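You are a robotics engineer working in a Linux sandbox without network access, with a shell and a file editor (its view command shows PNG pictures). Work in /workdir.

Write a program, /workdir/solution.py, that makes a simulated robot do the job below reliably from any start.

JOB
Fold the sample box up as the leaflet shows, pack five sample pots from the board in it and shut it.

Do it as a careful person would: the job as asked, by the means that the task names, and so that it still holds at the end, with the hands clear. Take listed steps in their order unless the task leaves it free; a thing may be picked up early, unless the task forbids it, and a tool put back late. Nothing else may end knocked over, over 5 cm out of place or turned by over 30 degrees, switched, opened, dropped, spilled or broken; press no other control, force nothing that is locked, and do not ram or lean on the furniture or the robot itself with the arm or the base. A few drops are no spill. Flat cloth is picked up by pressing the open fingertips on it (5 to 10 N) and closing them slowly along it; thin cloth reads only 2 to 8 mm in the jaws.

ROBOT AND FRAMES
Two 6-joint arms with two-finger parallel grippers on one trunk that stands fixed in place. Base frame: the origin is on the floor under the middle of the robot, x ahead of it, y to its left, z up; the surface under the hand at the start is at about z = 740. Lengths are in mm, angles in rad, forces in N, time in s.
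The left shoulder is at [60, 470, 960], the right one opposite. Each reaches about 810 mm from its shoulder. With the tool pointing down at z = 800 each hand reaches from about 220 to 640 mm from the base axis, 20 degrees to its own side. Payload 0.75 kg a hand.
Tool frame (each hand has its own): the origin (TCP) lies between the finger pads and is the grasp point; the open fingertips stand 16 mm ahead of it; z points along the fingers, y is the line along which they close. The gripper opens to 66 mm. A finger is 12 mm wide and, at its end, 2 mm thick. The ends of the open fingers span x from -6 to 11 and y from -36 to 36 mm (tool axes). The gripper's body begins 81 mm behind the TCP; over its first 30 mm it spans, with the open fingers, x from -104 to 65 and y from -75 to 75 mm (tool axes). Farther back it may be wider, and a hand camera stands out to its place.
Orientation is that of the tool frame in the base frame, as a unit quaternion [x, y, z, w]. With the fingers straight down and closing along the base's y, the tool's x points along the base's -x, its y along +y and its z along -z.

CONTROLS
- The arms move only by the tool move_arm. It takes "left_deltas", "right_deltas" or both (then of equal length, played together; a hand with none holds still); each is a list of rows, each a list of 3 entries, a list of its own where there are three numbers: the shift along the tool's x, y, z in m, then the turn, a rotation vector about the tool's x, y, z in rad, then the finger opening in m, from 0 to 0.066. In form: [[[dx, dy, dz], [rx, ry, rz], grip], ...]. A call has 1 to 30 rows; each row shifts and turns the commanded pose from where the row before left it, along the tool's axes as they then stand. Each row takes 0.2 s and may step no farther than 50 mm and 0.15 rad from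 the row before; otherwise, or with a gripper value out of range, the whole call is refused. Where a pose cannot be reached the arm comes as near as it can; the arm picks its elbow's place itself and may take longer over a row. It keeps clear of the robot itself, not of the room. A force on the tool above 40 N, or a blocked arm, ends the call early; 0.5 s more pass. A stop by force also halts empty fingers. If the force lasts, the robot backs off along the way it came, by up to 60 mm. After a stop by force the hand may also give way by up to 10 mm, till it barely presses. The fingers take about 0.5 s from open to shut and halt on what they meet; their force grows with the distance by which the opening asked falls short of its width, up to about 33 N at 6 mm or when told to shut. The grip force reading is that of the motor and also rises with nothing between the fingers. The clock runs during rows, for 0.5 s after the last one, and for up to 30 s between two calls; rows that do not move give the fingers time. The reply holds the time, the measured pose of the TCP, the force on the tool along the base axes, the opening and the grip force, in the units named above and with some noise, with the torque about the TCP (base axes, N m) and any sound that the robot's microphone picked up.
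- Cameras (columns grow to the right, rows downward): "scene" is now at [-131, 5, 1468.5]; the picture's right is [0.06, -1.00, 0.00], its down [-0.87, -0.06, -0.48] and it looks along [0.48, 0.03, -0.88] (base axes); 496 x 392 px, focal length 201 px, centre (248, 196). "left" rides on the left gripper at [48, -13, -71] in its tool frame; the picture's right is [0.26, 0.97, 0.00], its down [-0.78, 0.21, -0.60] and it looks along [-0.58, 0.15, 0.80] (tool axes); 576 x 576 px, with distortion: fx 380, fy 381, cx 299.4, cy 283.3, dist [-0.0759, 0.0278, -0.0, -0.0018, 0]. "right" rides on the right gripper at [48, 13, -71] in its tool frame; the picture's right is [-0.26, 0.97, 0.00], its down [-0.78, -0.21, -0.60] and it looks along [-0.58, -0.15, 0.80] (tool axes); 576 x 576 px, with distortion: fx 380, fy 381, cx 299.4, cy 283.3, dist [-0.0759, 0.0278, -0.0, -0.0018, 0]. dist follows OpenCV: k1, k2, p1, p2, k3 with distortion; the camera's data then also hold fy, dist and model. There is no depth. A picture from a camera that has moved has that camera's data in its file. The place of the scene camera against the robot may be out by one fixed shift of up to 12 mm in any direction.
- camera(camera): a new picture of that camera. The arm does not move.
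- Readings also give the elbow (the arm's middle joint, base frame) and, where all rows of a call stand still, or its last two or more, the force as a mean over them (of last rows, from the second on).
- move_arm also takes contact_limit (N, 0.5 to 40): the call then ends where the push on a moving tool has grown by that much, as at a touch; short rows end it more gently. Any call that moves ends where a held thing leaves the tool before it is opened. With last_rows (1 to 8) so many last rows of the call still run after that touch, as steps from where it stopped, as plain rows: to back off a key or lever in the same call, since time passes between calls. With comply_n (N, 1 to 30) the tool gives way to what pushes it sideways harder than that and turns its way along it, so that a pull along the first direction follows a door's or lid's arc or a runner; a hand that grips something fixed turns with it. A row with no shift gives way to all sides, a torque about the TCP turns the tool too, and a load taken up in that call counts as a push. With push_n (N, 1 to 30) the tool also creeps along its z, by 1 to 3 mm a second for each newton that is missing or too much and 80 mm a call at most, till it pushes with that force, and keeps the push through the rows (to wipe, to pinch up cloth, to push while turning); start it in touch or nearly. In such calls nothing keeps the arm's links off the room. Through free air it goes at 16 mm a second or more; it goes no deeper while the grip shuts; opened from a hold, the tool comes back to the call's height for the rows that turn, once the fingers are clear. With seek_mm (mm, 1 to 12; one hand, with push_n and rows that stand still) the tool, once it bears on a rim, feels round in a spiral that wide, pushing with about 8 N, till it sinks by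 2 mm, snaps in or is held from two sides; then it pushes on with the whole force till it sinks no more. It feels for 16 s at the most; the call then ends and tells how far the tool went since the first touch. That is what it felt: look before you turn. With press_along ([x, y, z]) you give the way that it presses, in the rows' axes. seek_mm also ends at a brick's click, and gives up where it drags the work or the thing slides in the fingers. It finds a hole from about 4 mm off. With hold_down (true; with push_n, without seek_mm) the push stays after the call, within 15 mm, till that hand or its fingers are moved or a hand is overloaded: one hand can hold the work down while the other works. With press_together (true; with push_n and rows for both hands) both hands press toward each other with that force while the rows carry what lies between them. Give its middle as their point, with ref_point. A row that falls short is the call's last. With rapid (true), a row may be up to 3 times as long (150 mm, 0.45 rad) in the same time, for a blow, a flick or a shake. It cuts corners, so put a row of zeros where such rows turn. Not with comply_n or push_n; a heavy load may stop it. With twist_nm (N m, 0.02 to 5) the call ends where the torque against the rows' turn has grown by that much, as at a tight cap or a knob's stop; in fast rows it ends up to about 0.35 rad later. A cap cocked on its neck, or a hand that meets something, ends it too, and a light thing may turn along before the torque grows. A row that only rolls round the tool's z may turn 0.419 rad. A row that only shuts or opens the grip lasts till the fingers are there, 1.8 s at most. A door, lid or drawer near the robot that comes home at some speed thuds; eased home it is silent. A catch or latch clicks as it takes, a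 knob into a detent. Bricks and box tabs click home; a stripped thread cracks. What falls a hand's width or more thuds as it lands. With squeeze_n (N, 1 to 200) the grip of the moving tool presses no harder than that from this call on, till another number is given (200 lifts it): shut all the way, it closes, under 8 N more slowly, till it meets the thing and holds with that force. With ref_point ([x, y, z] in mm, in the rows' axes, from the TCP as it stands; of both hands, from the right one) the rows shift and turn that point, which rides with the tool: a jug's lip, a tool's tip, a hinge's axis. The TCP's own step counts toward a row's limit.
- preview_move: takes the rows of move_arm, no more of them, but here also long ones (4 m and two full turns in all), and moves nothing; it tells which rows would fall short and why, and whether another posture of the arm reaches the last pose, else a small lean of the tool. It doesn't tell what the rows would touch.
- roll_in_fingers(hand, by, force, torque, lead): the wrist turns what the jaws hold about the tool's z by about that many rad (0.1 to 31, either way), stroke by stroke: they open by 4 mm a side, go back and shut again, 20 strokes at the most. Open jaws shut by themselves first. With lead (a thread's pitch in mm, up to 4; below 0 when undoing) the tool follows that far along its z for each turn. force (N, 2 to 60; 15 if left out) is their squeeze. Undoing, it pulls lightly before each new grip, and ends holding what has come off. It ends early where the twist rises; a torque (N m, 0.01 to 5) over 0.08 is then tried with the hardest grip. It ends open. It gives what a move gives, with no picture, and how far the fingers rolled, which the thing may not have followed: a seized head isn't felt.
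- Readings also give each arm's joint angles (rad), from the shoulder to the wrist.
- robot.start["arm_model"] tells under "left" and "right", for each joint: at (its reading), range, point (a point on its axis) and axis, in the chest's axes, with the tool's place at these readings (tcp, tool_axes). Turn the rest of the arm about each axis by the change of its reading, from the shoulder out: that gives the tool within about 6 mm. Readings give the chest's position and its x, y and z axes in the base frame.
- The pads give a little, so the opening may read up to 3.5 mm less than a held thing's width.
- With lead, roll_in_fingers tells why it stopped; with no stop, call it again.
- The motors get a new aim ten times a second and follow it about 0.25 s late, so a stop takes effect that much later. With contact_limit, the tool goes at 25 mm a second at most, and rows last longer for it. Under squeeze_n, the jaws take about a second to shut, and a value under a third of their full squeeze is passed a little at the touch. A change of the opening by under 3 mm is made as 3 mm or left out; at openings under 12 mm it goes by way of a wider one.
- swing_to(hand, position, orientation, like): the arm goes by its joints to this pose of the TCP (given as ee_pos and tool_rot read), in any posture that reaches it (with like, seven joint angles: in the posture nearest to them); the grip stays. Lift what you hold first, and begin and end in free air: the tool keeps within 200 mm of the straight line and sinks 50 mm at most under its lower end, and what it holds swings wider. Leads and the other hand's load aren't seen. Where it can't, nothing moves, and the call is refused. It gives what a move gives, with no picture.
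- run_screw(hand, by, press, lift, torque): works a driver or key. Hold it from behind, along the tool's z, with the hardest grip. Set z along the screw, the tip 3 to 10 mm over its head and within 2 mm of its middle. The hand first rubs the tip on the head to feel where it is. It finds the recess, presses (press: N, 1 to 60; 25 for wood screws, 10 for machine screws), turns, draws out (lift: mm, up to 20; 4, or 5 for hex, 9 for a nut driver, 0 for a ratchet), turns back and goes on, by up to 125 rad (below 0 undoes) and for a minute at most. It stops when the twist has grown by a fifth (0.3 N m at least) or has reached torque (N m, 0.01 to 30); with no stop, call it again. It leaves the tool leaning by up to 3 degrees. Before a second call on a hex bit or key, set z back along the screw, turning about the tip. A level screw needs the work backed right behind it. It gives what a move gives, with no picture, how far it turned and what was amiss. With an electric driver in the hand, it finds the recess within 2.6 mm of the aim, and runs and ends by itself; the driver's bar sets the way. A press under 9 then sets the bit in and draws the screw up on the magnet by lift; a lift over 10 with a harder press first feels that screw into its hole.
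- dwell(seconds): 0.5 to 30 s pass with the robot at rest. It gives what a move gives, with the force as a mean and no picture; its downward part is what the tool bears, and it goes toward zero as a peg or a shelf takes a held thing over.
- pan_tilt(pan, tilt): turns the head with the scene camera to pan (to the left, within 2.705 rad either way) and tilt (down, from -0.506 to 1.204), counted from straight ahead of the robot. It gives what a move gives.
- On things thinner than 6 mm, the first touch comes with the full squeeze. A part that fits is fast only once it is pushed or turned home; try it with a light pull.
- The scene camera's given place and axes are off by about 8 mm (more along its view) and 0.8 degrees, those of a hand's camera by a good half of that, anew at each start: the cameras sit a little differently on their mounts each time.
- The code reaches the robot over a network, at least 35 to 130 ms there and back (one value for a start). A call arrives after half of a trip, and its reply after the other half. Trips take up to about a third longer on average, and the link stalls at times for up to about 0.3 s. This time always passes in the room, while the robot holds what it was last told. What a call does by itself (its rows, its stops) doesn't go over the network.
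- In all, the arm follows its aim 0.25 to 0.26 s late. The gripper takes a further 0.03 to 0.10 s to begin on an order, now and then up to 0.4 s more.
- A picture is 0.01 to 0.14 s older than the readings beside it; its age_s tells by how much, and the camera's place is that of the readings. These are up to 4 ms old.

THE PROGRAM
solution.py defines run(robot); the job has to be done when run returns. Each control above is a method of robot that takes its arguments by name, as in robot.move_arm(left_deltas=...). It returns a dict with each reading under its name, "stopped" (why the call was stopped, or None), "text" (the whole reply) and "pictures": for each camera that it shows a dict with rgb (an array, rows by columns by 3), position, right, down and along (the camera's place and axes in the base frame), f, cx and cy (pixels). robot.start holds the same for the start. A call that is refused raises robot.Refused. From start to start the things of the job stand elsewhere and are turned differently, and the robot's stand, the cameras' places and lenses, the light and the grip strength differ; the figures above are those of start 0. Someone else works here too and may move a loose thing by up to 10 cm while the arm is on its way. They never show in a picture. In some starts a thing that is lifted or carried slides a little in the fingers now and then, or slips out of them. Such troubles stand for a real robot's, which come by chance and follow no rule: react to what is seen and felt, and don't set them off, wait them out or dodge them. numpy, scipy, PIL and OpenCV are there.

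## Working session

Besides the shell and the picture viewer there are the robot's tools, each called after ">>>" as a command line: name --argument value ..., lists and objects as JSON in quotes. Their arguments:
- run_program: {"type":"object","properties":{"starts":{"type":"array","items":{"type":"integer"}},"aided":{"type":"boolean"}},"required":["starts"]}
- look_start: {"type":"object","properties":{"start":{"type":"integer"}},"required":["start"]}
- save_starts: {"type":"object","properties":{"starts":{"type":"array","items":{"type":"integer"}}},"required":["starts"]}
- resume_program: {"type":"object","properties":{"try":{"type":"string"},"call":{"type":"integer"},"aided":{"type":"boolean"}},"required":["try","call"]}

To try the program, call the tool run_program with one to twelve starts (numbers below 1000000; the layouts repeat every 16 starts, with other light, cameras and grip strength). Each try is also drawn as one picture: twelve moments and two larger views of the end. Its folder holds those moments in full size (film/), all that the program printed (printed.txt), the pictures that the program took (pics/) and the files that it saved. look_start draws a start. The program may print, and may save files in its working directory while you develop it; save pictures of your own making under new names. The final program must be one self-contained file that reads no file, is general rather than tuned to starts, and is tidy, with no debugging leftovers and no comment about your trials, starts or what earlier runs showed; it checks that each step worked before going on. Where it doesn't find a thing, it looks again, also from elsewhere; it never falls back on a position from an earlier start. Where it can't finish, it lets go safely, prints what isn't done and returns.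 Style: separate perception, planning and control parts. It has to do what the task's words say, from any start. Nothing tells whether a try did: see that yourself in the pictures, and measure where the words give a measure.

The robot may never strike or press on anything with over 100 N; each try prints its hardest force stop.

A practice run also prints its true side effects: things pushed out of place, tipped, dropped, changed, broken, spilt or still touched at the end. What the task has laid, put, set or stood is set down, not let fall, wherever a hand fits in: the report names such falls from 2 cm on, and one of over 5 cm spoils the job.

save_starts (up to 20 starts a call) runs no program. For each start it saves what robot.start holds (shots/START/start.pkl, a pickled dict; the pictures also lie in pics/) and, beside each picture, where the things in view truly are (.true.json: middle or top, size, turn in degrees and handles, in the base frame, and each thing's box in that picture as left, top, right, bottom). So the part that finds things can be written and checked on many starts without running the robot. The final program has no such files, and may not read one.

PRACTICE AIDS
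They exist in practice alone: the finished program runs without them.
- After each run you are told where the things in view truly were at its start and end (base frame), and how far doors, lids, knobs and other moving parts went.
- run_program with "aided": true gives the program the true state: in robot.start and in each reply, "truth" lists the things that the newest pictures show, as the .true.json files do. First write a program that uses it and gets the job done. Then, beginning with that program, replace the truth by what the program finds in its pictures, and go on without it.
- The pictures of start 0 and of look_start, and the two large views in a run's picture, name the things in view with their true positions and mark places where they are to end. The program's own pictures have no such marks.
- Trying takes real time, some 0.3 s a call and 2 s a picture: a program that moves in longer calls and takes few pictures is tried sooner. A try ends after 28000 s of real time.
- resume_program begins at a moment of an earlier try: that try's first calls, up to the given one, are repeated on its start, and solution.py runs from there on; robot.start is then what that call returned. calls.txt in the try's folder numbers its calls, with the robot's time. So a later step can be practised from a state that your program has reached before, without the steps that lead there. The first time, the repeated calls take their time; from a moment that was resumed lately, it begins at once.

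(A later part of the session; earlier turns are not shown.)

```bash
cd /workdir && for m in black ruff yapf autopep8 pycodestyle pyflakes; do python -c "import $m" 2>/dev/null && echo $m; done; cat final.py; sed -n 1,247p src/a_base.py
```

```text
import re
s=''.join(open(f'src/{n}.py').read() for n in ('a_base','b_vision','c_plan','d_control','e_job'))
s='\n'.join(l for l in s.split('\n') if not re.match(r'\s*(self\.(note|mark|mark_before)\(|pinched = )',l))
open('solution.py','w').write(s)
compile(s,'solution.py','exec')
print(len(s.split('\n')),'lines; long:',sum(len(l)>132 for l in s.split('\n')))
"""Fold a roll-end sample box, pack five pots in it and shut it.

Parts: geometry, models (arms, hands, box), perception, planning, control, and the job itself.
Lengths are in mm. Joint angles are in rad, all other angles in degrees. The box frame has its origin on the table
under the middle of the base panel, Y toward the lid and X to the right as seen from the front wall.
"""
import contextlib
import functools
import itertools
import re
from dataclasses import dataclass, field, replace

import cv2
import numpy as np
from scipy.ndimage import distance_transform_edt, map_coordinates
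from scipy.sparse import coo_matrix
from scipy.sparse.csgraph import dijkstra
from scipy.spatial import cKDTree
from scipy.spatial.distance import cdist
from scipy.spatial.transform import Rotation, Slerp


class Trouble(Exception):
    """A step cannot go on as it was planned."""


# ======================================================================================================================
# Geometry
# ======================================================================================================================

X, Y, Z = np.eye(3)


def sind(angle):
    return np.sin(np.radians(angle))


def cosd(angle):
    return np.cos(np.radians(angle))


def unit(v):
    v = np.asarray(v, float)
    return v / np.maximum(np.linalg.norm(v, axis=-1, keepdims=True), 1e-12)


def spin(axis, angle):
    """Rotation matrices about coordinate axis 0, 1 or 2 for any array of angles in rad."""
    angle = np.asarray(angle, float)
    i, j = (axis + 1) % 3, (axis + 2) % 3
    rot = np.zeros(angle.shape + (3, 3))
    rot[..., axis, axis] = 1
    rot[..., i, i] = rot[..., j, j] = np.cos(angle)
    rot[..., j, i] = np.sin(angle)
    rot[..., i, j] = -rot[..., j, i]
    return rot


def turn(axis, degrees):
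    return spin(axis, np.radians(degrees))


def from_rotvec(v):
    return cv2.Rodrigues(np.asarray(v, float))[0]


def to_rotvec(rot):
    return Rotation.from_matrix(rot).as_rotvec()


def rotate(rot, v):
    return (rot @ np.asarray(v, float)[..., None])[..., 0]


def wrap(degrees):
    return (degrees + 180.0) % 360.0 - 180.0


def vectors(x, y, z):
    return np.stack(np.broadcast_arrays(x, y, z), axis=-1).astype(float)


def ramp(start, end, step):
    """Even values after start, up to and with end, at most step apart."""
    start, end = np.asarray(start, float), np.asarray(end, float)
    count = max(1, int(np.ceil(np.linalg.norm(end - start) / step)))
    return np.linspace(start, end, count + 1)[1:]


def polyline(points, step):
    points = np.asarray(points, float)
    return np.concatenate([points[:1]] + [ramp(a, b, step) for a, b in zip(points, points[1:])])


@dataclass
class Frame:
    origin: np.ndarray
    rot: np.ndarray

    @staticmethod
    def flat(x, y, yaw, z=0.0):
        return Frame(np.array([x, y, z], float), turn(2, yaw))

    @staticmethod
    def of_step(step):
        """The frame that is shifted by the first three numbers and turned by the last three."""
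        return Frame(np.array(step[:3], float), from_rotvec(np.radians(step[3:])))

    def __matmul__(self, inner):
        return Frame(self.out(inner.origin), self.rot @ inner.rot)

    def inverse(self):
        return Frame(self.into(np.zeros(3)), self.rot.T)

    def out(self, points):
        return np.asarray(points, float) @ self.rot.T + self.origin

    def into(self, points):
        return (np.asarray(points, float) - self.origin) @ self.rot


@dataclass
class Solid:
    """A block whose upright edges may be rounded off, up to a cylinder."""
    frame: Frame
    half: tuple
    rounding: float = 0.0

    def distance(self, points):
        beyond = np.abs(self.frame.into(points)) - self.half
        flat = beyond[..., :2] + self.rounding
        side = np.hypot(*np.moveaxis(np.maximum(flat, 0), -1, 0)) + np.minimum(flat.max(-1), 0) - self.rounding
        top = beyond[..., 2]
        return np.hypot(np.maximum(side, 0), np.maximum(top, 0)) + np.minimum(np.maximum(side, top), 0)

    def hides(self, eye, points, margin=0.0):
        start = self.frame.into(eye)
        ray = self.frame.into(points) - start + 1e-9
        half = np.add(self.half, margin)
        one, other = (-half - start) / ray, (half - start) / ray
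        return np.maximum(np.minimum(one, other).max(-1), 0) < np.minimum(np.maximum(one, other).min(-1), 1)


# ======================================================================================================================
# Models: arms and hands
# ======================================================================================================================

HANDS = ('left', 'right')
OTHER = {'left': 'right', 'right': 'left'}
TABLE_Z = 740.0
SHOULDER = {'left': np.array([60.0, 470.0, 960.0]), 'right': np.array([60.0, -470.0, 960.0])}
UPPER_ARM, FOREARM, WRIST_TO_TCP = np.array([59.5, 0.0, 300.0]), 300.0, 199.8
JOINT_RANGE = np.array([[-3.054, 3.054], [-1.815, 1.2217], [0.3, 3.107], [-3.054, 3.054], [0.25, 2.199], [-3.054, 3.054]])
JOINT_STIFFNESS = np.array([75.0, 262.0, 330.0, 70.0, 145.0, 18.0])
FULL_GAP, TIP_AHEAD, PADS = 66.0, 16.0, np.array([4.0, 0.0, 8.0])
TABLE = Solid(Frame.flat(510, 200, 0, TABLE_Z), (290, 500, 100))
PLINTH = Solid(Frame.flat(-67, 0, 0, 805), (250, 700, 33))
COLUMN = Solid(Frame.flat(0, 0, 0, 400), (85, 85, 400), 85)


class Arm:
    """Where the links of one arm are, for an array of joint angles."""

    def __init__(self, hand, q):
        q = np.asarray(q, float)
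        waist = spin(2, q[..., 0])
        upper = waist @ spin(1, q[..., 1])
        fore = upper @ spin(1, q[..., 2])
        rolled = fore @ spin(2, q[..., 3])
        self.rot = rolled @ spin(1, q[..., 4]) @ spin(2, q[..., 5])
        self.shoulder = np.broadcast_to(SHOULDER[hand], q.shape[:-1] + (3,))
        self.elbow = self.shoulder + upper @ UPPER_ARM
        self.wrist = self.elbow + fore[..., 2] * FOREARM
        self.tcp = self.wrist + self.rot[..., 2] * WRIST_TO_TCP
        self.axes = np.stack([waist[..., 2], waist[..., 1], waist[..., 1], fore[..., 2], rolled[..., 1],
                              self.rot[..., 2]], axis=-2)
        self.pivots = np.stack([self.shoulder] * 2 + [self.elbow] + [self.wrist] * 3, axis=-2)

    def torques(self, point, force):
        """Joint torques in N m that go with a force at a point of the hand."""
        levers = np.cross(self.axes, point[..., None, :] - self.pivots)
        return (levers * np.asarray(force, float)[..., None, :]).sum(-1) / 1000

    def weight_torques(self):
        fore = self.wrist - self.elbow
        masses = [(0.8, self.shoulder + 0.75 * (self.elbow - self.shoulder), 1), (0.35, self.elbow + 0.35 * fore, 2),
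                  (0.42, self.elbow + 0.83 * fore, 3), (0.12, self.wrist + 46 * self.rot[..., 2], 4),
                  (0.75, self.wrist + self.rot @ np.array([-10.0, 0.0, 110.0]), 5)]
        return sum(self.torques(place, -9.81 * mass * Z) * (np.arange(6) <= last) for mass, place, last in masses)

    def balls(self, gap):
        """Centres of the balls that cover fingers, hand and forearm, in the order of BALL_RADII."""
        hand = hand_balls(gap) @ np.swapaxes(self.rot, -1, -2) + self.tcp[..., None, :]
        fore = self.wrist[..., None, :] + FOREARM_BALLS[:, None] * (self.elbow - self.wrist)[..., None, :]
        return np.concatenate([hand, fore], axis=-2)


def solve_arm(hand, tcp, rot):
    """Joint angles for tool poses, elbow up and wrist bent down. Beyond its length the arm is stretched out."""
    x, y, z = np.moveaxis(tcp - rot[..., 2] * WRIST_TO_TCP - SHOULDER[hand], -1, 0)
    upper, offset = np.linalg.norm(UPPER_ARM), np.arctan2(UPPER_ARM[0], UPPER_ARM[2])
    cosine = np.clip((x * x + y * y + z * z - upper ** 2 - FOREARM ** 2) / (2 * upper * FOREARM), -1, 1)
    bend = np.arccos(cosine)
    waist = np.arctan2(y, x)
    shoulder = np.arctan2(np.hypot(x, y), z) - np.arctan2(FOREARM * np.sin(bend), upper + FOREARM * cosine) - offset
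    wrist = np.swapaxes(spin(2, waist) @ spin(1, shoulder + bend + offset), -1, -2) @ rot
    return np.stack([waist, shoulder, bend + offset, np.arctan2(wrist[..., 1, 2], wrist[..., 0, 2]),
                     np.arccos(np.clip(wrist[..., 2, 2], -1, 1)), np.arctan2(wrist[..., 2, 1], -wrist[..., 2, 0])], -1)


def cover_hand():
    """Balls (x, y, z, radius) in the tool frame, for shut fingers, and the finger that each one rides on."""
    finger = [(x, y, z, r) for xs, y, z, r in [((1, 7), 1.7, 13, 2.6), ((-1, 9), 4, 4, 4), ((-3, 10), 6, -6, 6),
                                               ((-5, 12), 9, -18, 8), ((-10, 3, 16), 13, -33, 10),
                                               ((-16, 2, 19), 16, -48, 12), ((-10, 10), 17, -64, 12)] for x in xs]
    body = [(x, y, -85, 13) for x in (-9, 9) for y in (-64, -43, -21, 0, 21, 43, 64)]
    body += [(x, y, z, 20) for x in (-19, -2) for y in (-13, 13) for z in (-110, -135)]
    body += [(x, y, z, 17) for x, z in ((-97, -113), (-76, -121), (-50, -118)) for y in (-9, 9)]
    body += [(x, y, -84, 14) for x in (32, 52) for y in (-13, 13)]
    body += [(-3, 0, z, 40) for z in (-165, -195)]
    balls = [(x, side * y, z, r) for side in (-1, 1) for x, y, z, r in finger] + body
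    return np.array(balls, float), np.repeat([-1.0, 1.0, 0.0], [len(finger), len(finger), len(body)])


HAND_BALLS, BALL_SIDES = cover_hand()
FOREARM_BALLS = np.linspace(0.15, 0.9, 6)
BALL_RADII = np.r_[HAND_BALLS[:, 3], np.full(len(FOREARM_BALLS), 36.0)]
ON_FINGER = np.r_[BALL_SIDES != 0, np.zeros(len(FOREARM_BALLS), bool)]


def hand_balls(gap):
    return HAND_BALLS[:, :3] + np.multiply.outer(np.asarray(gap, float) / 2, BALL_SIDES)[..., None] * Y


def hand_rot(heading=0.0, tilt=0.0, lean=0.0, flip=1):
    """Fingers down, closing along the heading; the wrist tilts toward the heading and leans to the left of it.

    The finger at flip * y of the tool is the one that lies ahead."""
    upright = np.array([[0.0, flip, 0.0], [flip, 0.0, 0.0], [0.0, 0.0, -1.0]])
    return turn(2, heading) @ turn(1, tilt) @ turn(0, -np.asarray(lean, float)) @ upright


def fingertip(rot, side=0, gap=0.0):
    """In the tool frame, the lowest point of one finger's end (side +-1) or the point between the two (side 0)."""
    return vectors(4 - 5 * np.clip(10 * rot[..., 2, 0], -1, 1), np.multiply(side, gap) / 2, TIP_AHEAD)
```

```bash
cd /workdir && sed -n '/^class Panel/,/^class World/p' src/a_base.py; sed -n 135,180p src/d_control.py
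```

```text
class Panel:
    """A panel of the flat blank: its outline, the middle of its crease, and the heading from it to its parent."""
    parent: str
    crease: tuple
    heading: float
    outline: list

    def __post_init__(self):
        self.outline = np.array(self.outline, float)
        self.frame = Frame.flat(*self.crease, self.heading)
        self.length = -self.frame.into(vectors(*self.outline.T, 0))[:, 0].min()

    def mirrored(self):
        return Panel(self.parent.replace('right', 'left'), (-self.crease[0], self.crease[1]), 180 - self.heading,
                     self.outline[::-1] * (-1, 1))

    def folded(self, angle):
        """The move that takes the flat panel to this angle against its parent."""
        hinge = self.frame.origin + Z * CARD / 2
        rot = self.frame.rot @ turn(1, angle) @ self.frame.rot.T
        return Frame(hinge - rot @ hinge, rot)


def cut_blank():
    def both(half):
        return half + [(-x, y) for x, y in half[::-1]]

    panels = {
        'base': Panel('', (0, 0), 0, both([(101.5, -74), (101.5, 74)])),
        'right side': Panel('base', (101.5, 0), 180, [(101.5, -70.7), (150.8, -70.7), (150.8, 70.8), (101.5, 70.8)]),
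        'right front ear': Panel('right side', (126, -70.7), 90,
                                 [(104.2, -70.7), (104.2, -129.8), (139, -129.8), (148.7, -110), (148.7, -70.7)]),
        'right back ear': Panel('right side', (126, 70.8), -90,
                                [(103.5, 70.8), (148.5, 70.8), (148.5, 108.5), (138.5, 128.6), (103.5, 128.6)]),
        'front wall': Panel('base', (0, -74), 90, both([(102.4, -123.4), (102.4, -74)])),
        'wall top': Panel('front wall', (0, -123.4), 90, both([(98.3, -130.1), (98.5, -123.4)])),
        'inner wall': Panel('wall top', (0, -130.1), 90, both([(96.7, -175.6), (98.3, -130.1)])),
        'back wall': Panel('base', (0, 74), -90, both([(101.3, 74), (101.3, 123.2)])),
        'lid': Panel('back wall', (0, 123.2), -90, both([(96.8, 123.2), (96.8, 261.2)])),
        'right lid wing': Panel('lid', (96.8, 207), 180, [(96.8, 129), (106.5, 133), (115.8, 140.7), (125.7, 153.5),
                                                          (136.4, 174.6), (136.4, 239), (96.8, 253.8)]),
        'lid flap': Panel('lid', (0, 261.5), -90, both([(90.8, 261.5), (79.3, 300)])),
    }
    panels.update({name.replace('right', 'left'): p.mirrored() for name, p in panels.items() if 'right' in name})
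    return panels


PANELS = cut_blank()


def lineage(name):
    """A panel and those that it hangs on."""
    return [name] + lineage(PANELS[name].parent) if name else []


@dataclass
class Box:
    x: float
    y: float
    yaw: float
    angles: dict = field(default_factory=lambda: dict.fromkeys(list(PANELS)[1:], 0.0))

    @property
    def frame(self):
        return on_table(self.place)

    @property
    def place(self):
        return np.array([self.x, self.y, self.yaw])

    def at(self, place):
        return Box(*map(float, place), dict(self.angles))

    def bent(self, angles):
        return Box(self.x, self.y, self.yaw, {**self.angles, **angles})

    def panel_frames(self):
        """For each panel, the frame that takes its points in the flat blank to where they now are."""
        frames = {'base': self.frame}
        for name, angle in self.angles.items():
            frames[name] = frames[PANELS[name].parent] @ PANELS[name].folded(angle)
        return frames

    def solids(self):
        result = {}
        for name, frame in self.panel_frames().items():
            low, high = PANELS[name].outline.min(0), PANELS[name].outline.max(0)
            result[name] = Solid(frame @ Frame.flat(*(low + high) / 2, 0, CARD / 2), (*(high - low) / 2, CARD / 2))
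        return result

    def raised_solids(self):
        return {name: solid for name, solid in self.solids().items() if solid.frame.origin[2] > TABLE_Z + 1.5 * CARD}

    def rim(self, step, hung_on=('base',)):
        """Points along the outlines of these panels and of all that hang on them."""
        rims = [frame.out(polyline(vectors(*np.r_[PANELS[name].outline, PANELS[name].outline[:1]].T, CARD / 2), step)[1:])
                for name, frame in self.panel_frames().items() if set(lineage(name)) & set(hung_on)]
        return np.concatenate([np.empty((0, 3)), *rims])


def apart(box, other):
    """How far the corners of two bases lie from each other, at the most."""
    corners = vectors(*PANELS['base'].outline.T, 0)
    return np.linalg.norm(box.frame.out(corners) - other.frame.out(corners), axis=1).max()


def on_table(place):
    return Frame.flat(*place, TABLE_Z)


def board_solid(place):
    return Solid(on_table(place) @ Frame.flat(0, 0, 0, BOARD_HALF[2]), BOARD_HALF)


def leaflet_solids(place):
    """The leaning sheet and the plate that it stands on."""
    if place is None:
        return []
    (half, foot, _), (_, top, height) = LEAFLET_SHEET[1:3]
    sheet = Frame(np.array([0, (foot + top) / 2, height / 2]), turn(0, np.degrees(np.arctan2(height, top - foot))))
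    return [Solid(on_table(place) @ sheet, (half, np.hypot(height, top - foot) / 2, 2)),
            Solid(on_table(place) @ Frame.flat(0, 0, 0, 10), (half, -foot, 10))]


def pot_solid(foot, margin=0.0):
    radius, half = POT_RADIUS + margin, POT_HEIGHT / 2
    return Solid(Frame.flat(foot[0], foot[1], 0, foot[2] + half), (radius, radius, half + margin), radius)


@dataclass
class World:
        """In free air, sets the robot's aim to the one on record, which rows can only change by steps."""
        arm = Arm(hand, self.servo[hand].ordered)
        with contextlib.suppress(Trouble):
            self.call('swing_to', hand=hand, position=arm.tcp.tolist(), orientation=Rotation.from_matrix(arm.rot).as_quat().tolist(),
                      like=list(self.reading[hand + '_joint angles']))

    def move(self, hand, stroke, **options):
        if not self.follow(hand, stroke, **options):
            raise Trouble(f'the {hand} hand was stopped: {self.reading["stopped"]}')

    def wait(self, seconds):
        self.call('dwell', seconds=seconds)

    def touch(self, hand, stroke):
        """Follows a stroke that ends on a level surface, and sets the hand's height by it; tells the error found."""
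        calibration = self.calibration[hand]
        self.move(hand, stroke)
        error = self.locate(hand, stroke)[2] - stroke.tip[-1, 2]
        if abs(error) > MOST_ERROR:
            raise Trouble(f'the {hand} hand has not come down where it should')
        calibration.shift, self.servo[hand].aim = calibration.shift - Z * error, self.read_joints(hand)
        return error

    def press(self, hand, pose, newtons):
        """Feels for the level surface that the pose names, from just above it, and presses a fingertip on it."""
        calibration, shift = self.calibration[hand], self.calibration[hand].shift
        try:
            error = self.touch(hand, pose[[0] * 3].shifted(vectors(0, 0, [6, 3, 1])) + pose.pushing(-3 * Z))
            error += self.touch(hand, pose[[0, 0]].pushing(-newtons * Z))
            if abs(error) > MOST_ERROR or self.force(hand)[2] < newtons / 4:
                raise Trouble(f'the {hand} hand does not press where it should')
        except Trouble:
            calibration.shift = shift
            raise

    def picture(self, camera):
        self.wait(0.5)
        reply = self.robot.camera(camera=camera)
        return View(camera, reply['pictures'][camera], self.reading, self.calibration)
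```

```bash
cd /workdir && cat src/b_vision.py | sed -n 1,290p
```

```text
# ======================================================================================================================
# Perception: models of the things are laid over the pictures and moved until their edges match
# ======================================================================================================================

# How the logarithms of red, green and blue rise from the surroundings into a thing; UNKNOWN takes any change.
CARD_TONE, BOARD_TONE, WHITE_TONE, UNKNOWN = np.array([[-1.2, 3.4, -1.2], [-3, 6.3, -3], [0, 0, 0.8], [0, 0, 0]])
ANY_TONES = np.array([[0, 1, 0], [-1, 2, -1], [1.5, 0, -1.5]], np.float32)
CLEAR_EDGE = 0.2
JOINT_DOUBT = np.radians([0.5, 1.2, 1.5, 2.0, 3.0, 2.0])
MOUNT_DOUBT = {'scene': (8, 8, 8, 0.8, 0.8, 0.8), 'left': (4, 4, 4, 0.3, 0.3, 0.3), 'right': (4, 4, 4, 0.3, 0.3, 0.3)}
POSE_DOUBT = (0.8, 0.8, 0.8, 0.2, 0.2, 0.2)
SEARCHED = (440, 0), (250, 560)


@dataclass
class Calibration:
    """Where a camera is said to sit on its hand, and how the arm and the camera differ from what is said."""
    seat: Frame = None
    joints: np.ndarray = field(default_factory=lambda: np.zeros(6))
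    shift: np.ndarray = field(default_factory=lambda: np.zeros(3))
    mount: np.ndarray = field(default_factory=lambda: np.zeros(6))


def read_pose(reading, hand):
    return np.array(reading[hand + '_ee_pos'], float), Rotation.from_quat(reading[hand + '_tool_rot']).as_matrix()


def read_joints(reading, hand):
    return solve_arm(hand, *read_pose(reading, hand))


def read_gap(reading, hand):
    return float(np.clip(reading[hand + '_finger_gap'], 0, FULL_GAP))


def read_camera(picture):
    axes = Rotation.from_matrix(np.column_stack([picture['right'], picture['down'], picture['along']]))
    return Frame(np.array(picture['position'], float), axes.as_matrix())


def first_calibrations(start):
    seats = {hand: Frame(*read_pose(start, hand)).inverse() @ read_camera(start['pictures'][hand]) for hand in HANDS}
    return {camera: Calibration(seats.get(camera)) for camera in ('scene',) + HANDS}


class View:
    """One picture and the place of the camera that took it."""

    def __init__(self, camera, picture, reading, calibrations):
        self.camera, self.calibrations = camera, calibrations
        self.tones = np.log(cv2.GaussianBlur(picture['rgb'].astype(np.float32), (0, 0), 0.8) + 10)
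        self.focal = np.array([picture['f'], picture.get('fy', picture['f'])])
        self.centre = np.array([picture['cx'], picture['cy']])
        self.distortion = np.array(picture.get('dist', np.zeros(5)), float)
        self.joints = {hand: read_joints(reading, hand) for hand in HANDS}
        self.gaps = {hand: read_gap(reading, hand) for hand in HANDS}
        self.mounted = calibrations[camera].seat or read_camera(picture)
        if camera in HANDS:
            tool = read_camera(picture) @ self.mounted.inverse()
            self.joints[camera] = solve_arm(camera, tool.origin, tool.rot)
        self.nudge = np.zeros(6)
        self.blind = self.find_blind()

    def carrier(self):
        """The true frame of the hand that carries the camera."""
        if self.camera not in HANDS:
            return Frame.flat(0, 0, 0)
        calibration = self.calibrations[self.camera]
        arm = Arm(self.camera, self.joints[self.camera] + calibration.joints)
        return Frame(arm.tcp + calibration.shift, arm.rot) @ Frame.of_step(self.nudge)

    def frame(self):
        return self.carrier() @ self.mounted @ Frame.of_step(self.calibrations[self.camera].mount)

    def project(self, points):
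        """Pixels of points given in the camera's frame."""
        flat = points[..., :2] / np.maximum(points[..., 2:], 1)
        x, y = flat[..., 0], flat[..., 1]
        k1, k2, p1, p2, _ = self.distortion
        r2 = np.minimum(x * x + y * y, 2.5)
        skew = np.stack([2 * p1 * x * y + p2 * (r2 + 2 * x * x), p1 * (r2 + 2 * y * y) + 2 * p2 * x * y], -1)
        return (flat * (1 + k1 * r2 + k2 * r2 * r2)[..., None] + skew) * self.focal + self.centre

    def rays(self, pixels):
        matrix = np.array([[self.focal[0], 0, self.centre[0]], [0, self.focal[1], self.centre[1]], Z])
        flat = cv2.undistortPoints(np.asarray(pixels, float).reshape(-1, 1, 2), matrix, self.distortion)[:, 0]
        return unit(vectors(*flat.T, 1)) @ self.frame().rot.T

    def find_blind(self, cell=4):
        """The pixels in which the robot itself, or the rim of the picture, is in the way."""
        rows, columns = self.tones.shape[:2]
        grid = np.stack(np.meshgrid(np.arange(cell / 2, columns, cell), np.arange(cell / 2, rows, cell)), -1)
        eye, rays = self.frame().origin, self.rays(grid)
        blind = PLINTH.hides(eye, eye + 1500 * rays, 6)
        for hand in HANDS:
            if hand == self.camera:
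                centres, radii = self.carrier().out(hand_balls(self.gaps[hand])) - eye, HAND_BALLS[:, 3] + 3
                centres, radii = centres[BALL_SIDES != 0], radii[BALL_SIDES != 0]
            else:
                arm = Arm(hand, self.joints[hand] + self.calibrations[hand].joints)
                centres, radii = arm.balls(self.gaps[hand]) - eye, BALL_RADII + 8
            ahead = np.maximum(rays @ centres.T, 0)
            blind |= ((centres ** 2).sum(-1) - ahead ** 2 < radii ** 2).any(-1)
        blind = cv2.resize(blind.reshape(grid.shape[:2]).astype(np.uint8), (columns, rows), interpolation=0)
        return np.pad(blind[3:-3, 3:-3], 3, constant_values=1) > 0

    def index(self, pixels):
        rows, columns = self.blind.shape
        return (np.clip(pixels[..., 1] + 0.5, 0, rows - 1).astype(int),
                np.clip(pixels[..., 0] + 0.5, 0, columns - 1).astype(int))

    def match(self, inner, outer, tone):
        """For each row of pairs of points in the camera's frame, how well the pairs lie across edges."""
        inner, outer = self.index(self.project(inner)), self.index(self.project(outer))
        strength = edge_strength(self.tones[inner] - self.tones[outer], tone) / CLEAR_EDGE
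        return (np.clip(strength - 0.4, -0.4, 1) * ~(self.blind[inner] | self.blind[outer])).mean(-1)


def edge_strength(change, tone):
    strength = (change * tone).sum(-1)
    return strength if tone.any(-1).all() else np.where(tone.any(-1), strength, np.linalg.norm(change @ ANY_TONES.T, axis=-1))


@dataclass
class Edges:
    """Points on the edges of a thing, each with the way along and out of the edge, its tone and the part it is on."""
    points: np.ndarray
    along: np.ndarray
    outward: np.ndarray
    tone: np.ndarray
    part: np.ndarray

    @staticmethod
    def of_outline(corners, step, tone, part=0, closed=True):
        """For corners that run counterclockwise round a flat face."""
        corners = np.asarray(corners, float)
        ends = np.roll(corners, -1, axis=0)
        normal = unit(np.cross(corners - corners[0], ends - corners[0]).sum(0))
        points, along = [], []
        for a, b in zip(corners, ends if closed else ends[:-1]):
            count = int(np.linalg.norm(b - a) / step + 0.3)
            points += [a + (b - a) * (i + 0.5) / count for i in range(count)]
            along += [unit(b - a)] * count
        return Edges(np.array(points), np.array(along), np.cross(along, normal), np.tile(tone, (len(points), 1)),
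                     np.full(len(points), part))

    def __len__(self):
        return len(self.points)

    def __add__(self, other):
        return Edges(*(np.concatenate(pair) for pair in zip(vars(self).values(), vars(other).values())))

    def __getitem__(self, chosen):
        return Edges(*(part[chosen] for part in vars(self).values()))

    def placed(self, frames):
        origins, rots = np.array([f.origin for f in frames])[self.part], np.array([f.rot for f in frames])[self.part]
        return Edges(rotate(rots, self.points) + origins, rotate(rots, self.along), rotate(rots, self.outward),
                     self.tone, np.zeros_like(self.part))


class Shape:
    """A rigid thing on the table, with the numbers that place it: x, y and yaw."""

    def __init__(self, values, outline=None):
        self.values, self.outline = np.array(values, float), outline

    def frames(self, view):
        return [on_table(self.values[:3])]

    def edges(self, view):
        return self.outline


def trace_blank():
    """The edges of all panels, and for each point on a crease the number of the panel that turns about it."""
    def rectangle(xs, ys):
        return vectors(np.take(sorted(xs), (0, 1, 1, 0)), np.take(sorted(ys), (0, 0, 1, 1)), CARD)

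    names, traced, creases = list(PANELS), [], []
    for number, (name, panel) in enumerate(PANELS.items()):
        corners = vectors(*panel.outline.T, CARD)
        if cv2.contourArea(panel.outline.astype(np.float32), oriented=True) < 0:
            corners = corners[::-1]
        edges = Edges.of_outline(corners, 5, CARD_TONE, number)
        crease = np.zeros(len(edges), int)
        for other, neighbour in enumerate(PANELS.values()):
            beyond = (edges.points + 1.2 * edges.outward)[:, :2]
            meets = [cv2.pointPolygonTest(neighbour.outline.astype(np.float32), tuple(p), False) > 0 for p in beyond]
            if other != number:
                crease[meets] = max(number, other)
        if name == 'inner wall':
            on_tab = (np.abs(np.abs(edges.points[:, 0]) - np.mean(TAB_SPAN)) < np.ptp(TAB_SPAN) / 2)
            edges.points[on_tab & (edges.outward[:, 1] < -0.9), 1] -= TAB_LENGTH
        traced.append(edges)
        creases.append(crease)
    for side in (-1, 1):
        slot = Edges.of_outline(rectangle(np.multiply(side, SLOT_SPAN), SLOT_ROW), 4, -CARD_TONE, names.index('base'))
        traced.append(slot)
        creases.append(np.zeros(len(slot), int))
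    return sum(traced[1:], traced[0]), np.concatenate(creases)


BLANK_EDGES, BLANK_CREASES = trace_blank()


class BoxShape(Shape):
    """The box, with the angle of every panel after its place. Panels in doubt, and what hangs on them, are left out."""

    def __init__(self, box, in_doubt=()):
        super().__init__(np.r_[box.place, list(box.angles.values())])
        self.shown = np.array([not set(lineage(name)) & set(in_doubt) for name in PANELS])

    @property
    def box(self):
        return Box(*self.values[:3], dict(zip(list(PANELS)[1:], self.values[3:])))

    def frames(self, view):
        return list(self.box.panel_frames().values())

    def edges(self, view):
        frames, eye = self.frames(view), view.frame().origin
        angles = np.r_[90.0, self.values[3:]]
        marked = (np.abs(angles[BLANK_CREASES]) > 30) & self.shown[BLANK_CREASES] & self.shown[BLANK_EDGES.part]
        edges, creased = BLANK_EDGES[marked], BLANK_CREASES[marked] > 0
        raised = np.array([frame.rot[2, 2] < 0.97 or frame.out(PANELS[name].frame.origin)[2] > TABLE_Z + 8
                           for name, frame in zip(PANELS, frames)])[edges.part]
        edges.tone[raised | creased] = UNKNOWN
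        edges.points[raised, 2] = CARD / 2
        placed = edges.placed(frames)
        near = placed.points + 5 * unit(eye - placed.points)
        hidden = [solid.hides(eye, near) & (edges.part != part)
                  for part, solid in enumerate(self.box.solids().values()) if self.shown[part]]
        return edges[~np.any(hidden, axis=0)]


class PotShape(Shape):
    """A pot, placed by x, y, an idle yaw and the height of its foot over the table."""

    def frames(self, view):
        return [Frame.flat(*self.values[:2], 0, TABLE_Z + self.values[3])]

    def edges(self, view):
        circle = np.linspace(0, 360, 36, endpoint=False)
        outward = vectors(cosd(circle), sind(circle), 0)
        rim = Edges(POT_RADIUS * outward + POT_HEIGHT * Z, np.cross(Z, outward), outward,
                    np.tile(WHITE_TONE, (len(circle), 1)), np.zeros(len(circle), int))
        rim.points[outward @ self.frames(view)[0].into(view.frame().origin) > POT_RADIUS, 2] -= POT_LID
        return rim


class Fingers(Shape):
    """The two open fingers of the hand that carries the camera."""

    def frames(self, view):
        return [view.carrier()]

    def edges(self, view):
        lines = []
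        for side in (-1, 1):
            inner, outer = vectors([-1.14, 9.12], side * (view.gaps[view.camera] / 2 - 0.18), TIP_AHEAD)
            corners = [inner + vectors(-10.2, 2.4 * side, -30), inner, outer, outer + vectors(5, 10.7 * side, -25)]
            lines.append(Edges.of_outline(corners, 1.6, UNKNOWN, closed=False))
        return lines[0] + lines[1]


class Sighting:
    """One thing in one view: where its edges should show, and where edges do show nearby."""

    def __init__(self, view, shape, screens=()):
        self.view, self.shape, self.screens = view, shape, screens

    def visible(self):
        edges = self.shape.edges(self.view)
        points, frame = edges.placed(self.shape.frames(self.view)).points, self.view.frame()
        local = frame.into(points)
        seen = local[:, 2] > 20
        if not isinstance(self.shape, Fingers):
            seen &= ~self.view.blind[self.view.index(self.view.project(local))]
        for solid in self.screens:
            seen &= ~solid.hides(frame.origin, points)
        return edges[seen]

    def pixels(self, offset=0.0):
        points = self.edges.placed(self.shape.frames(self.view)).points
        return self.view.project(self.view.frame().into(points + offset))

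    def measure(self, reach):
```

```bash
cd /workdir && cat src/b_vision.py | sed -n 290,530p
```

```text
    def measure(self, reach):
        self.edges = self.visible()
        placed, pixels = self.edges.placed(self.shape.frames(self.view)), self.pixels()
        self.normals = unit(self.pixels(placed.along) - pixels)[:, ::-1] * (1, -1)
        self.normals *= np.sign(((self.pixels(placed.outward) - pixels) * self.normals).sum(-1) + 1e-9)[:, None]
        self.found, self.weights = pixels, np.zeros(len(pixels))
        if not len(pixels):
            return
        steps = np.arange(-reach - 1.5, reach + 1.6, 0.5)
        line = (pixels[:, None] + steps[:, None] * self.normals[:, None]).astype(np.float32)
        tones = cv2.remap(self.view.tones, line, None, cv2.INTER_LINEAR, borderMode=cv2.BORDER_REPLICATE)
        strength, steps = edge_strength(tones[:, :-4] - tones[:, 4:], self.edges.tone[:, None]), steps[2:-2]
        best = np.argmax((strength * np.exp(-0.5 * (steps / reach) ** 2))[:, 1:-1], axis=1) + 1
        before, peak, after = (strength[np.arange(len(best)), best + k] for k in (-1, 0, 1))
        between = np.clip((before - after) / np.minimum(before + after - 2 * peak, -1e-6) / 2, -1, 1)
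        self.found = pixels + (steps[best] + between / 2)[:, None] * self.normals
        self.weights = np.clip(2 * peak / CLEAR_EDGE - 0.3, 0, 1)

    def misses(self):
        return ((self.found - self.pixels()) * self.normals).sum(-1)

    def agreement(self):
        """For each visible point of an edge, how far the picture bears it out."""
        self.measure(4)
        return self.weights * (np.abs(self.misses()) < 2.2)


def adjust(sightings, unknowns, reaches):
    """Changes the unknowns, given as (values, expected values, doubts), until the models' edges lie on the pictures'."""
    free = [(values, i, mean, doubt) for values, means, doubts in unknowns
            for i, (mean, doubt) in enumerate(zip(np.broadcast_to(means, len(values)).tolist(), doubts)) if doubt > 0]
    for reach in reaches:
        for sighting in sightings:
            sighting.measure(reach)
        misses, weights = np.concatenate([s.misses() for s in sightings]), np.concatenate([s.weights for s in sightings])
        slopes = np.zeros((len(misses), len(free)))
        for column, (values, i, _, doubt) in enumerate(free):
            values[i] += doubt / 100
            slopes[:, column] = 100 * (misses - np.concatenate([s.misses() for s in sightings]))
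            values[i] -= doubt / 100
        astray, step = np.array([(mean - values[i]) / doubt for values, i, mean, doubt in free]), np.zeros(len(free))
        for _ in range(8):
            trust = slopes.T * weights / (1 + ((misses - slopes @ step) / (reach / 4)) ** 2) / 4
            step = np.linalg.solve(trust @ slopes + np.eye(len(free)), trust @ misses + astray)
        for (values, i, _, doubt), change in zip(free, step):
            values[i] += change * doubt


def grid(*axes):
    return np.stack(np.meshgrid(*axes, indexing='ij'), -1).reshape(-1, len(axes))


def around(middle, reach, step):
    return middle + step * np.arange(-round(reach / step), round(reach / step) + 1)


def rate_places(view, shape, places, slack, count=110):
    """How well the picture shows the thing at each of many places (x, y, yaw), give or take the slack."""
    edges = shape.edges(view).placed(shape.frames(view))
    edges = edges[np.unique(np.linspace(0, len(edges) - 1, count).astype(int))]
    home, camera = on_table(shape.values[:3]), view.frame()
    pairs = [home.into(edges.points + way * slack * edges.outward) for way in (-1, 1)]
    ratings = []
    for some in np.array_split(places, len(places) // 2000 + 1):
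        rots, origins = np.swapaxes(turn(2, some[:, 2]), 1, 2), vectors(some[:, :1], some[:, 1:2], TABLE_Z)
        ratings.append(view.match(*(camera.into(points @ rots + origins) for points in pairs), edges.tone))
    return np.concatenate(ratings)


def search(view, shape, places, step, yaw_step):
    """Puts the thing at the best of these places, which lie a step apart; tells how well it shows there."""
    ratings = rate_places(view, shape, places, step)
    best = places[np.argsort(ratings)[-40:]]
    finer = (best[:, None] + grid(*[around(0, s / 2, s / 4) for s in (step, step, yaw_step)])).reshape(-1, 3)
    ratings = rate_places(view, shape, finer, max(step / 2, 3.0), 300)
    shape.values[:3] = finer[np.argmax(ratings)]
    return ratings.max()


def align(view, shape, reach):
    """Turns a hand's view by up to so many degrees, till the thing shows where it is held to be."""
    edges = Sighting(view, shape).visible().placed(shape.frames(view))
    camera, hand = view.frame(), view.carrier()
    turns = grid(around(0, reach, 0.8), around(0, reach, 0.8), around(0, reach, 2.0))
    rots = Rotation.from_rotvec(turns, degrees=True).as_matrix()
    slack = 0.014 * np.linalg.norm(edges.points - camera.origin, axis=1, keepdims=True)
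    ratings = view.match(*(camera.into(edges.points + way * slack * edges.outward) @ rots for way in (-1, 1)), edges.tone)
    rot = view.mounted.rot @ rots[np.argmax(ratings)] @ view.mounted.rot.T
    pivot = hand.into(camera.origin)
    view.nudge[:] = np.r_[pivot - rot @ pivot, np.degrees(to_rotvec(rot))]
    view.blind = view.find_blind()


def match_view(view, shape, screens):
    """Finds how far a hand is from where it reads, from a thing of known place; tells how well the thing then shows."""
    align(view, shape, 7)
    sighting = Sighting(view, shape, screens)
    adjust([sighting], [(view.nudge, 0, (25, 25, 25, 4, 4, 4))], (12, 8, 5, 3))
    return sighting.agreement().mean()


def find_mount(view):
    """From the sight of its own fingers, finds where a hand's camera sits."""
    fingers, mount = Fingers([]), view.calibrations[view.camera].mount
    sighting = Sighting(view, fingers)
    mount[:] = 0
    sighting.measure(1)
    shifts = grid(around(0, 13, 1), around(0, 12, 1), around(0, 14, 2))
    pixels = view.project(view.mounted.into(sighting.edges.points) - shifts[:, None])
    tones = cv2.GaussianBlur(view.tones, (0, 0), 1.5)
    change = tones[view.index(pixels - 3 * sighting.normals)] - tones[view.index(pixels + 3 * sighting.normals)]
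    mount[:3] = shifts[np.argmax(np.minimum(edge_strength(change, UNKNOWN), 0.4).mean(-1))]
    adjust([sighting], [(mount, 0, MOUNT_DOUBT[view.camera])], (8, 5, 3))
    return sighting.agreement().mean()


def calibrate(views, shape):
    """Finds the errors of the arms and cameras, together with the place of the box, from several views of it."""
    calibrations, sightings = views[0].calibrations, [Sighting(view, shape) for view in views]
    unknowns = [(shape.values, shape.values, (30, 30, 10))]
    for camera in sorted({view.camera for view in views}):
        unknowns.append((calibrations[camera].mount, 0, MOUNT_DOUBT[camera]))
        if camera in HANDS:
            unknowns += [(calibrations[camera].joints, 0, JOINT_DOUBT), (calibrations[camera].shift, 0, (1.5, 1.5, 1.5))]
    for view in views:
        if view.camera in HANDS:
            sightings.append(Sighting(view, Fingers([])))
            unknowns.append((view.nudge, 0, POSE_DOUBT))
    adjust(sightings, unknowns, (5, 4, 3))
    return [s.agreement().mean() for s in sightings]


def find_blank(view):
    shape = BoxShape(Box(400, 0, 0))
    search(view, shape, grid(np.arange(190, 680, 14.0), np.arange(-480, 560, 14.0), np.arange(-180, 180, 6.0)), 14, 6)
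    sighting = Sighting(view, shape)
    adjust([sighting], [(shape.values, shape.values, (30, 30, 10))], (3, 2))
    return shape if sighting.agreement().sum() > 130 else None


def find_pots(view, middle, reach, foot, least=0.45):
    """The pots that stand at this height near a place, the clearest first."""
    eye = view.frame().origin
    step = max(2.0, np.linalg.norm(eye - vectors(*middle, TABLE_Z)) / 250)
    places = grid(around(middle[0], reach[0], step), around(middle[1], reach[1], step), [0.0])
    ratings = rate_places(view, PotShape([*middle, 0, foot]), places, 2 + step / 2)
    pots = []
    while ratings.max() > least and len(pots) < 2 * POT_COUNT:
        pot = PotShape([*places[np.argmax(ratings)], foot])
        adjust([Sighting(view, pot)], [(pot.values, pot.values, (5, 5))], (4, 3))
        ratings[np.linalg.norm(places[:, :2] - pot.values[:2], axis=1) < 1.7 * POT_RADIUS] = -1
        pots.append(vectors(*pot.values[:2], TABLE_Z + foot))
    return pots


def board_shape(place):
    corners = vectors(*(np.array([(-1, -1), (1, -1), (1, 1), (-1, 1)]) * BOARD_HALF[:2]).T, 2 * BOARD_HALF[2])
    return Shape(place, Edges.of_outline(corners, 5, BOARD_TONE))


def find_board(view, pots):
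    middle = np.median(pots, axis=0)
    shape = board_shape([*middle[:2], 0])
    places = grid(around(middle[0], 60, 6), around(middle[1], 60, 6), np.arange(0, 180, 3.0))
    inside = np.abs(rotate(turn(2, -places[:, 2:]), np.array(pots) - vectors(places[:, :1], places[:, 1:2], 0)))
    carried = (inside[..., :2] < np.array(BOARD_HALF[:2]) - POT_RADIUS / 2).all(-1).sum(-1)
    search(view, shape, places[carried == carried.max()], 6, 3)
    adjust([Sighting(view, shape, map(pot_solid, pots))], [(shape.values, shape.values, (4, 4, 2))], (2,))
    return shape.values


def refind_board(view, place):
    """The board stays where it was unless it shows clearly better somewhere near."""
    shape = board_shape(place)
    before = search(view, shape, np.array([place]), 6, 3)
    after = search(view, shape, grid(around(place[0], 114, 6), around(place[1], 114, 6), around(place[2], 30, 3)), 6, 3)
    return shape.values if after > before + 0.1 else place


def find_leaflet(view):
    """The place of the leaflet, which faces the robot, or None."""
    shape = Shape([600, 400, -90], Edges.of_outline(LEAFLET_SHEET, 8, WHITE_TONE))
    places = grid(np.arange(300, 950, 16.0), np.arange(-800, 800, 16.0), np.arange(-150, -29, 5.0))
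    if search(view, shape, places, 16, 5) < 0.4:
        return None
    adjust([Sighting(view, shape)], [(shape.values, shape.values, (10, 10, 4))], (3, 2))
    return shape.values


def find_world(view, box):
    """The things around the blank, or None if the pots on their board do not show."""
    pots = find_pots(view, *SEARCHED, 2 * BOARD_HALF[2], 0.5)[:POT_COUNT]
    return World(box, find_board(view, pots), find_leaflet(view), pots) if len(pots) > 2 else None


def fit_box(view, box, screens, reaches=(12, 8, 5, 3), in_doubt=()):
    """Fits a box that is nearly right to a view, and tells how well the view bears it out, from 0 to 1."""
    shape = BoxShape(box, in_doubt)
    sighting = Sighting(view, shape, screens)
    doubts = [6, 6, 2] + [4 * (angle > 10) for angle in box.angles.values()]
    adjust([sighting], [(shape.values, shape.values.copy(), doubts), (view.nudge, 0, POSE_DOUBT)], reaches)
    agreement = sighting.agreement()
    weights = 1 + sighting.edges.tone.any(-1)
    return shape.box, (weights * agreement).sum() / (weights.sum() + 20)


def find_box(view, box, screens, reach, sweep, in_doubt=()):
    """Looks for the box, in the shape that it is held to have, within so many mm and degrees of its last place."""
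    shape = BoxShape(box, in_doubt)
    step = np.linalg.norm(view.frame().origin - box.frame.origin) / 60
    yaw_step = step / 2.5
    search(view, shape, grid(around(box.x, reach, step), around(box.y, reach, step), around(box.yaw, sweep, yaw_step)), step, yaw_step)
    return fit_box(view, shape.box, screens, (6, 4, 3), in_doubt)


def find_angles(sights, screens, in_doubt):
    """The angles of the panels in doubt, each given with the most that it can be, from views and the box as found in them.

    Each panel hangs on the one before it, and the first two are looked for together. An edge of a picture that the
    rest of the box accounts for tells nothing about them."""
    def accounted_for(view, box):
        sighting = Sighting(view, BoxShape(box, in_doubt), screens)
        clear = sighting.agreement() > 0.5
        return cKDTree(sighting.pixels()[clear])

    def support(angles):
        total = 0.0
        for (view, box), known in zip(sights, knowns):
            sighting = Sighting(view, BoxShape(box.bent(angles), names[len(angles):]), screens)
            agreement = sighting.agreement()
            total += (agreement[moving[sighting.edges.part] & (known.query(sighting.pixels())[0] > 4)] - 0.6).sum()
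        return total

    names, found, knowns = list(in_doubt), {}, [accounted_for(*sight) for sight in sights]
    moving = np.array([bool(set(names) & set(lineage(name))) for name in PANELS])
    for group in filter(None, (names[:2], names[2:])):
        tried = grid(*(np.arange(0, in_doubt[name], min(2.0 + len(group), 300 / PANELS[name].length)) for name in group))
        found = max(({**found, **dict(zip(group, angles))} for angles in tried), key=support)
    return found
```

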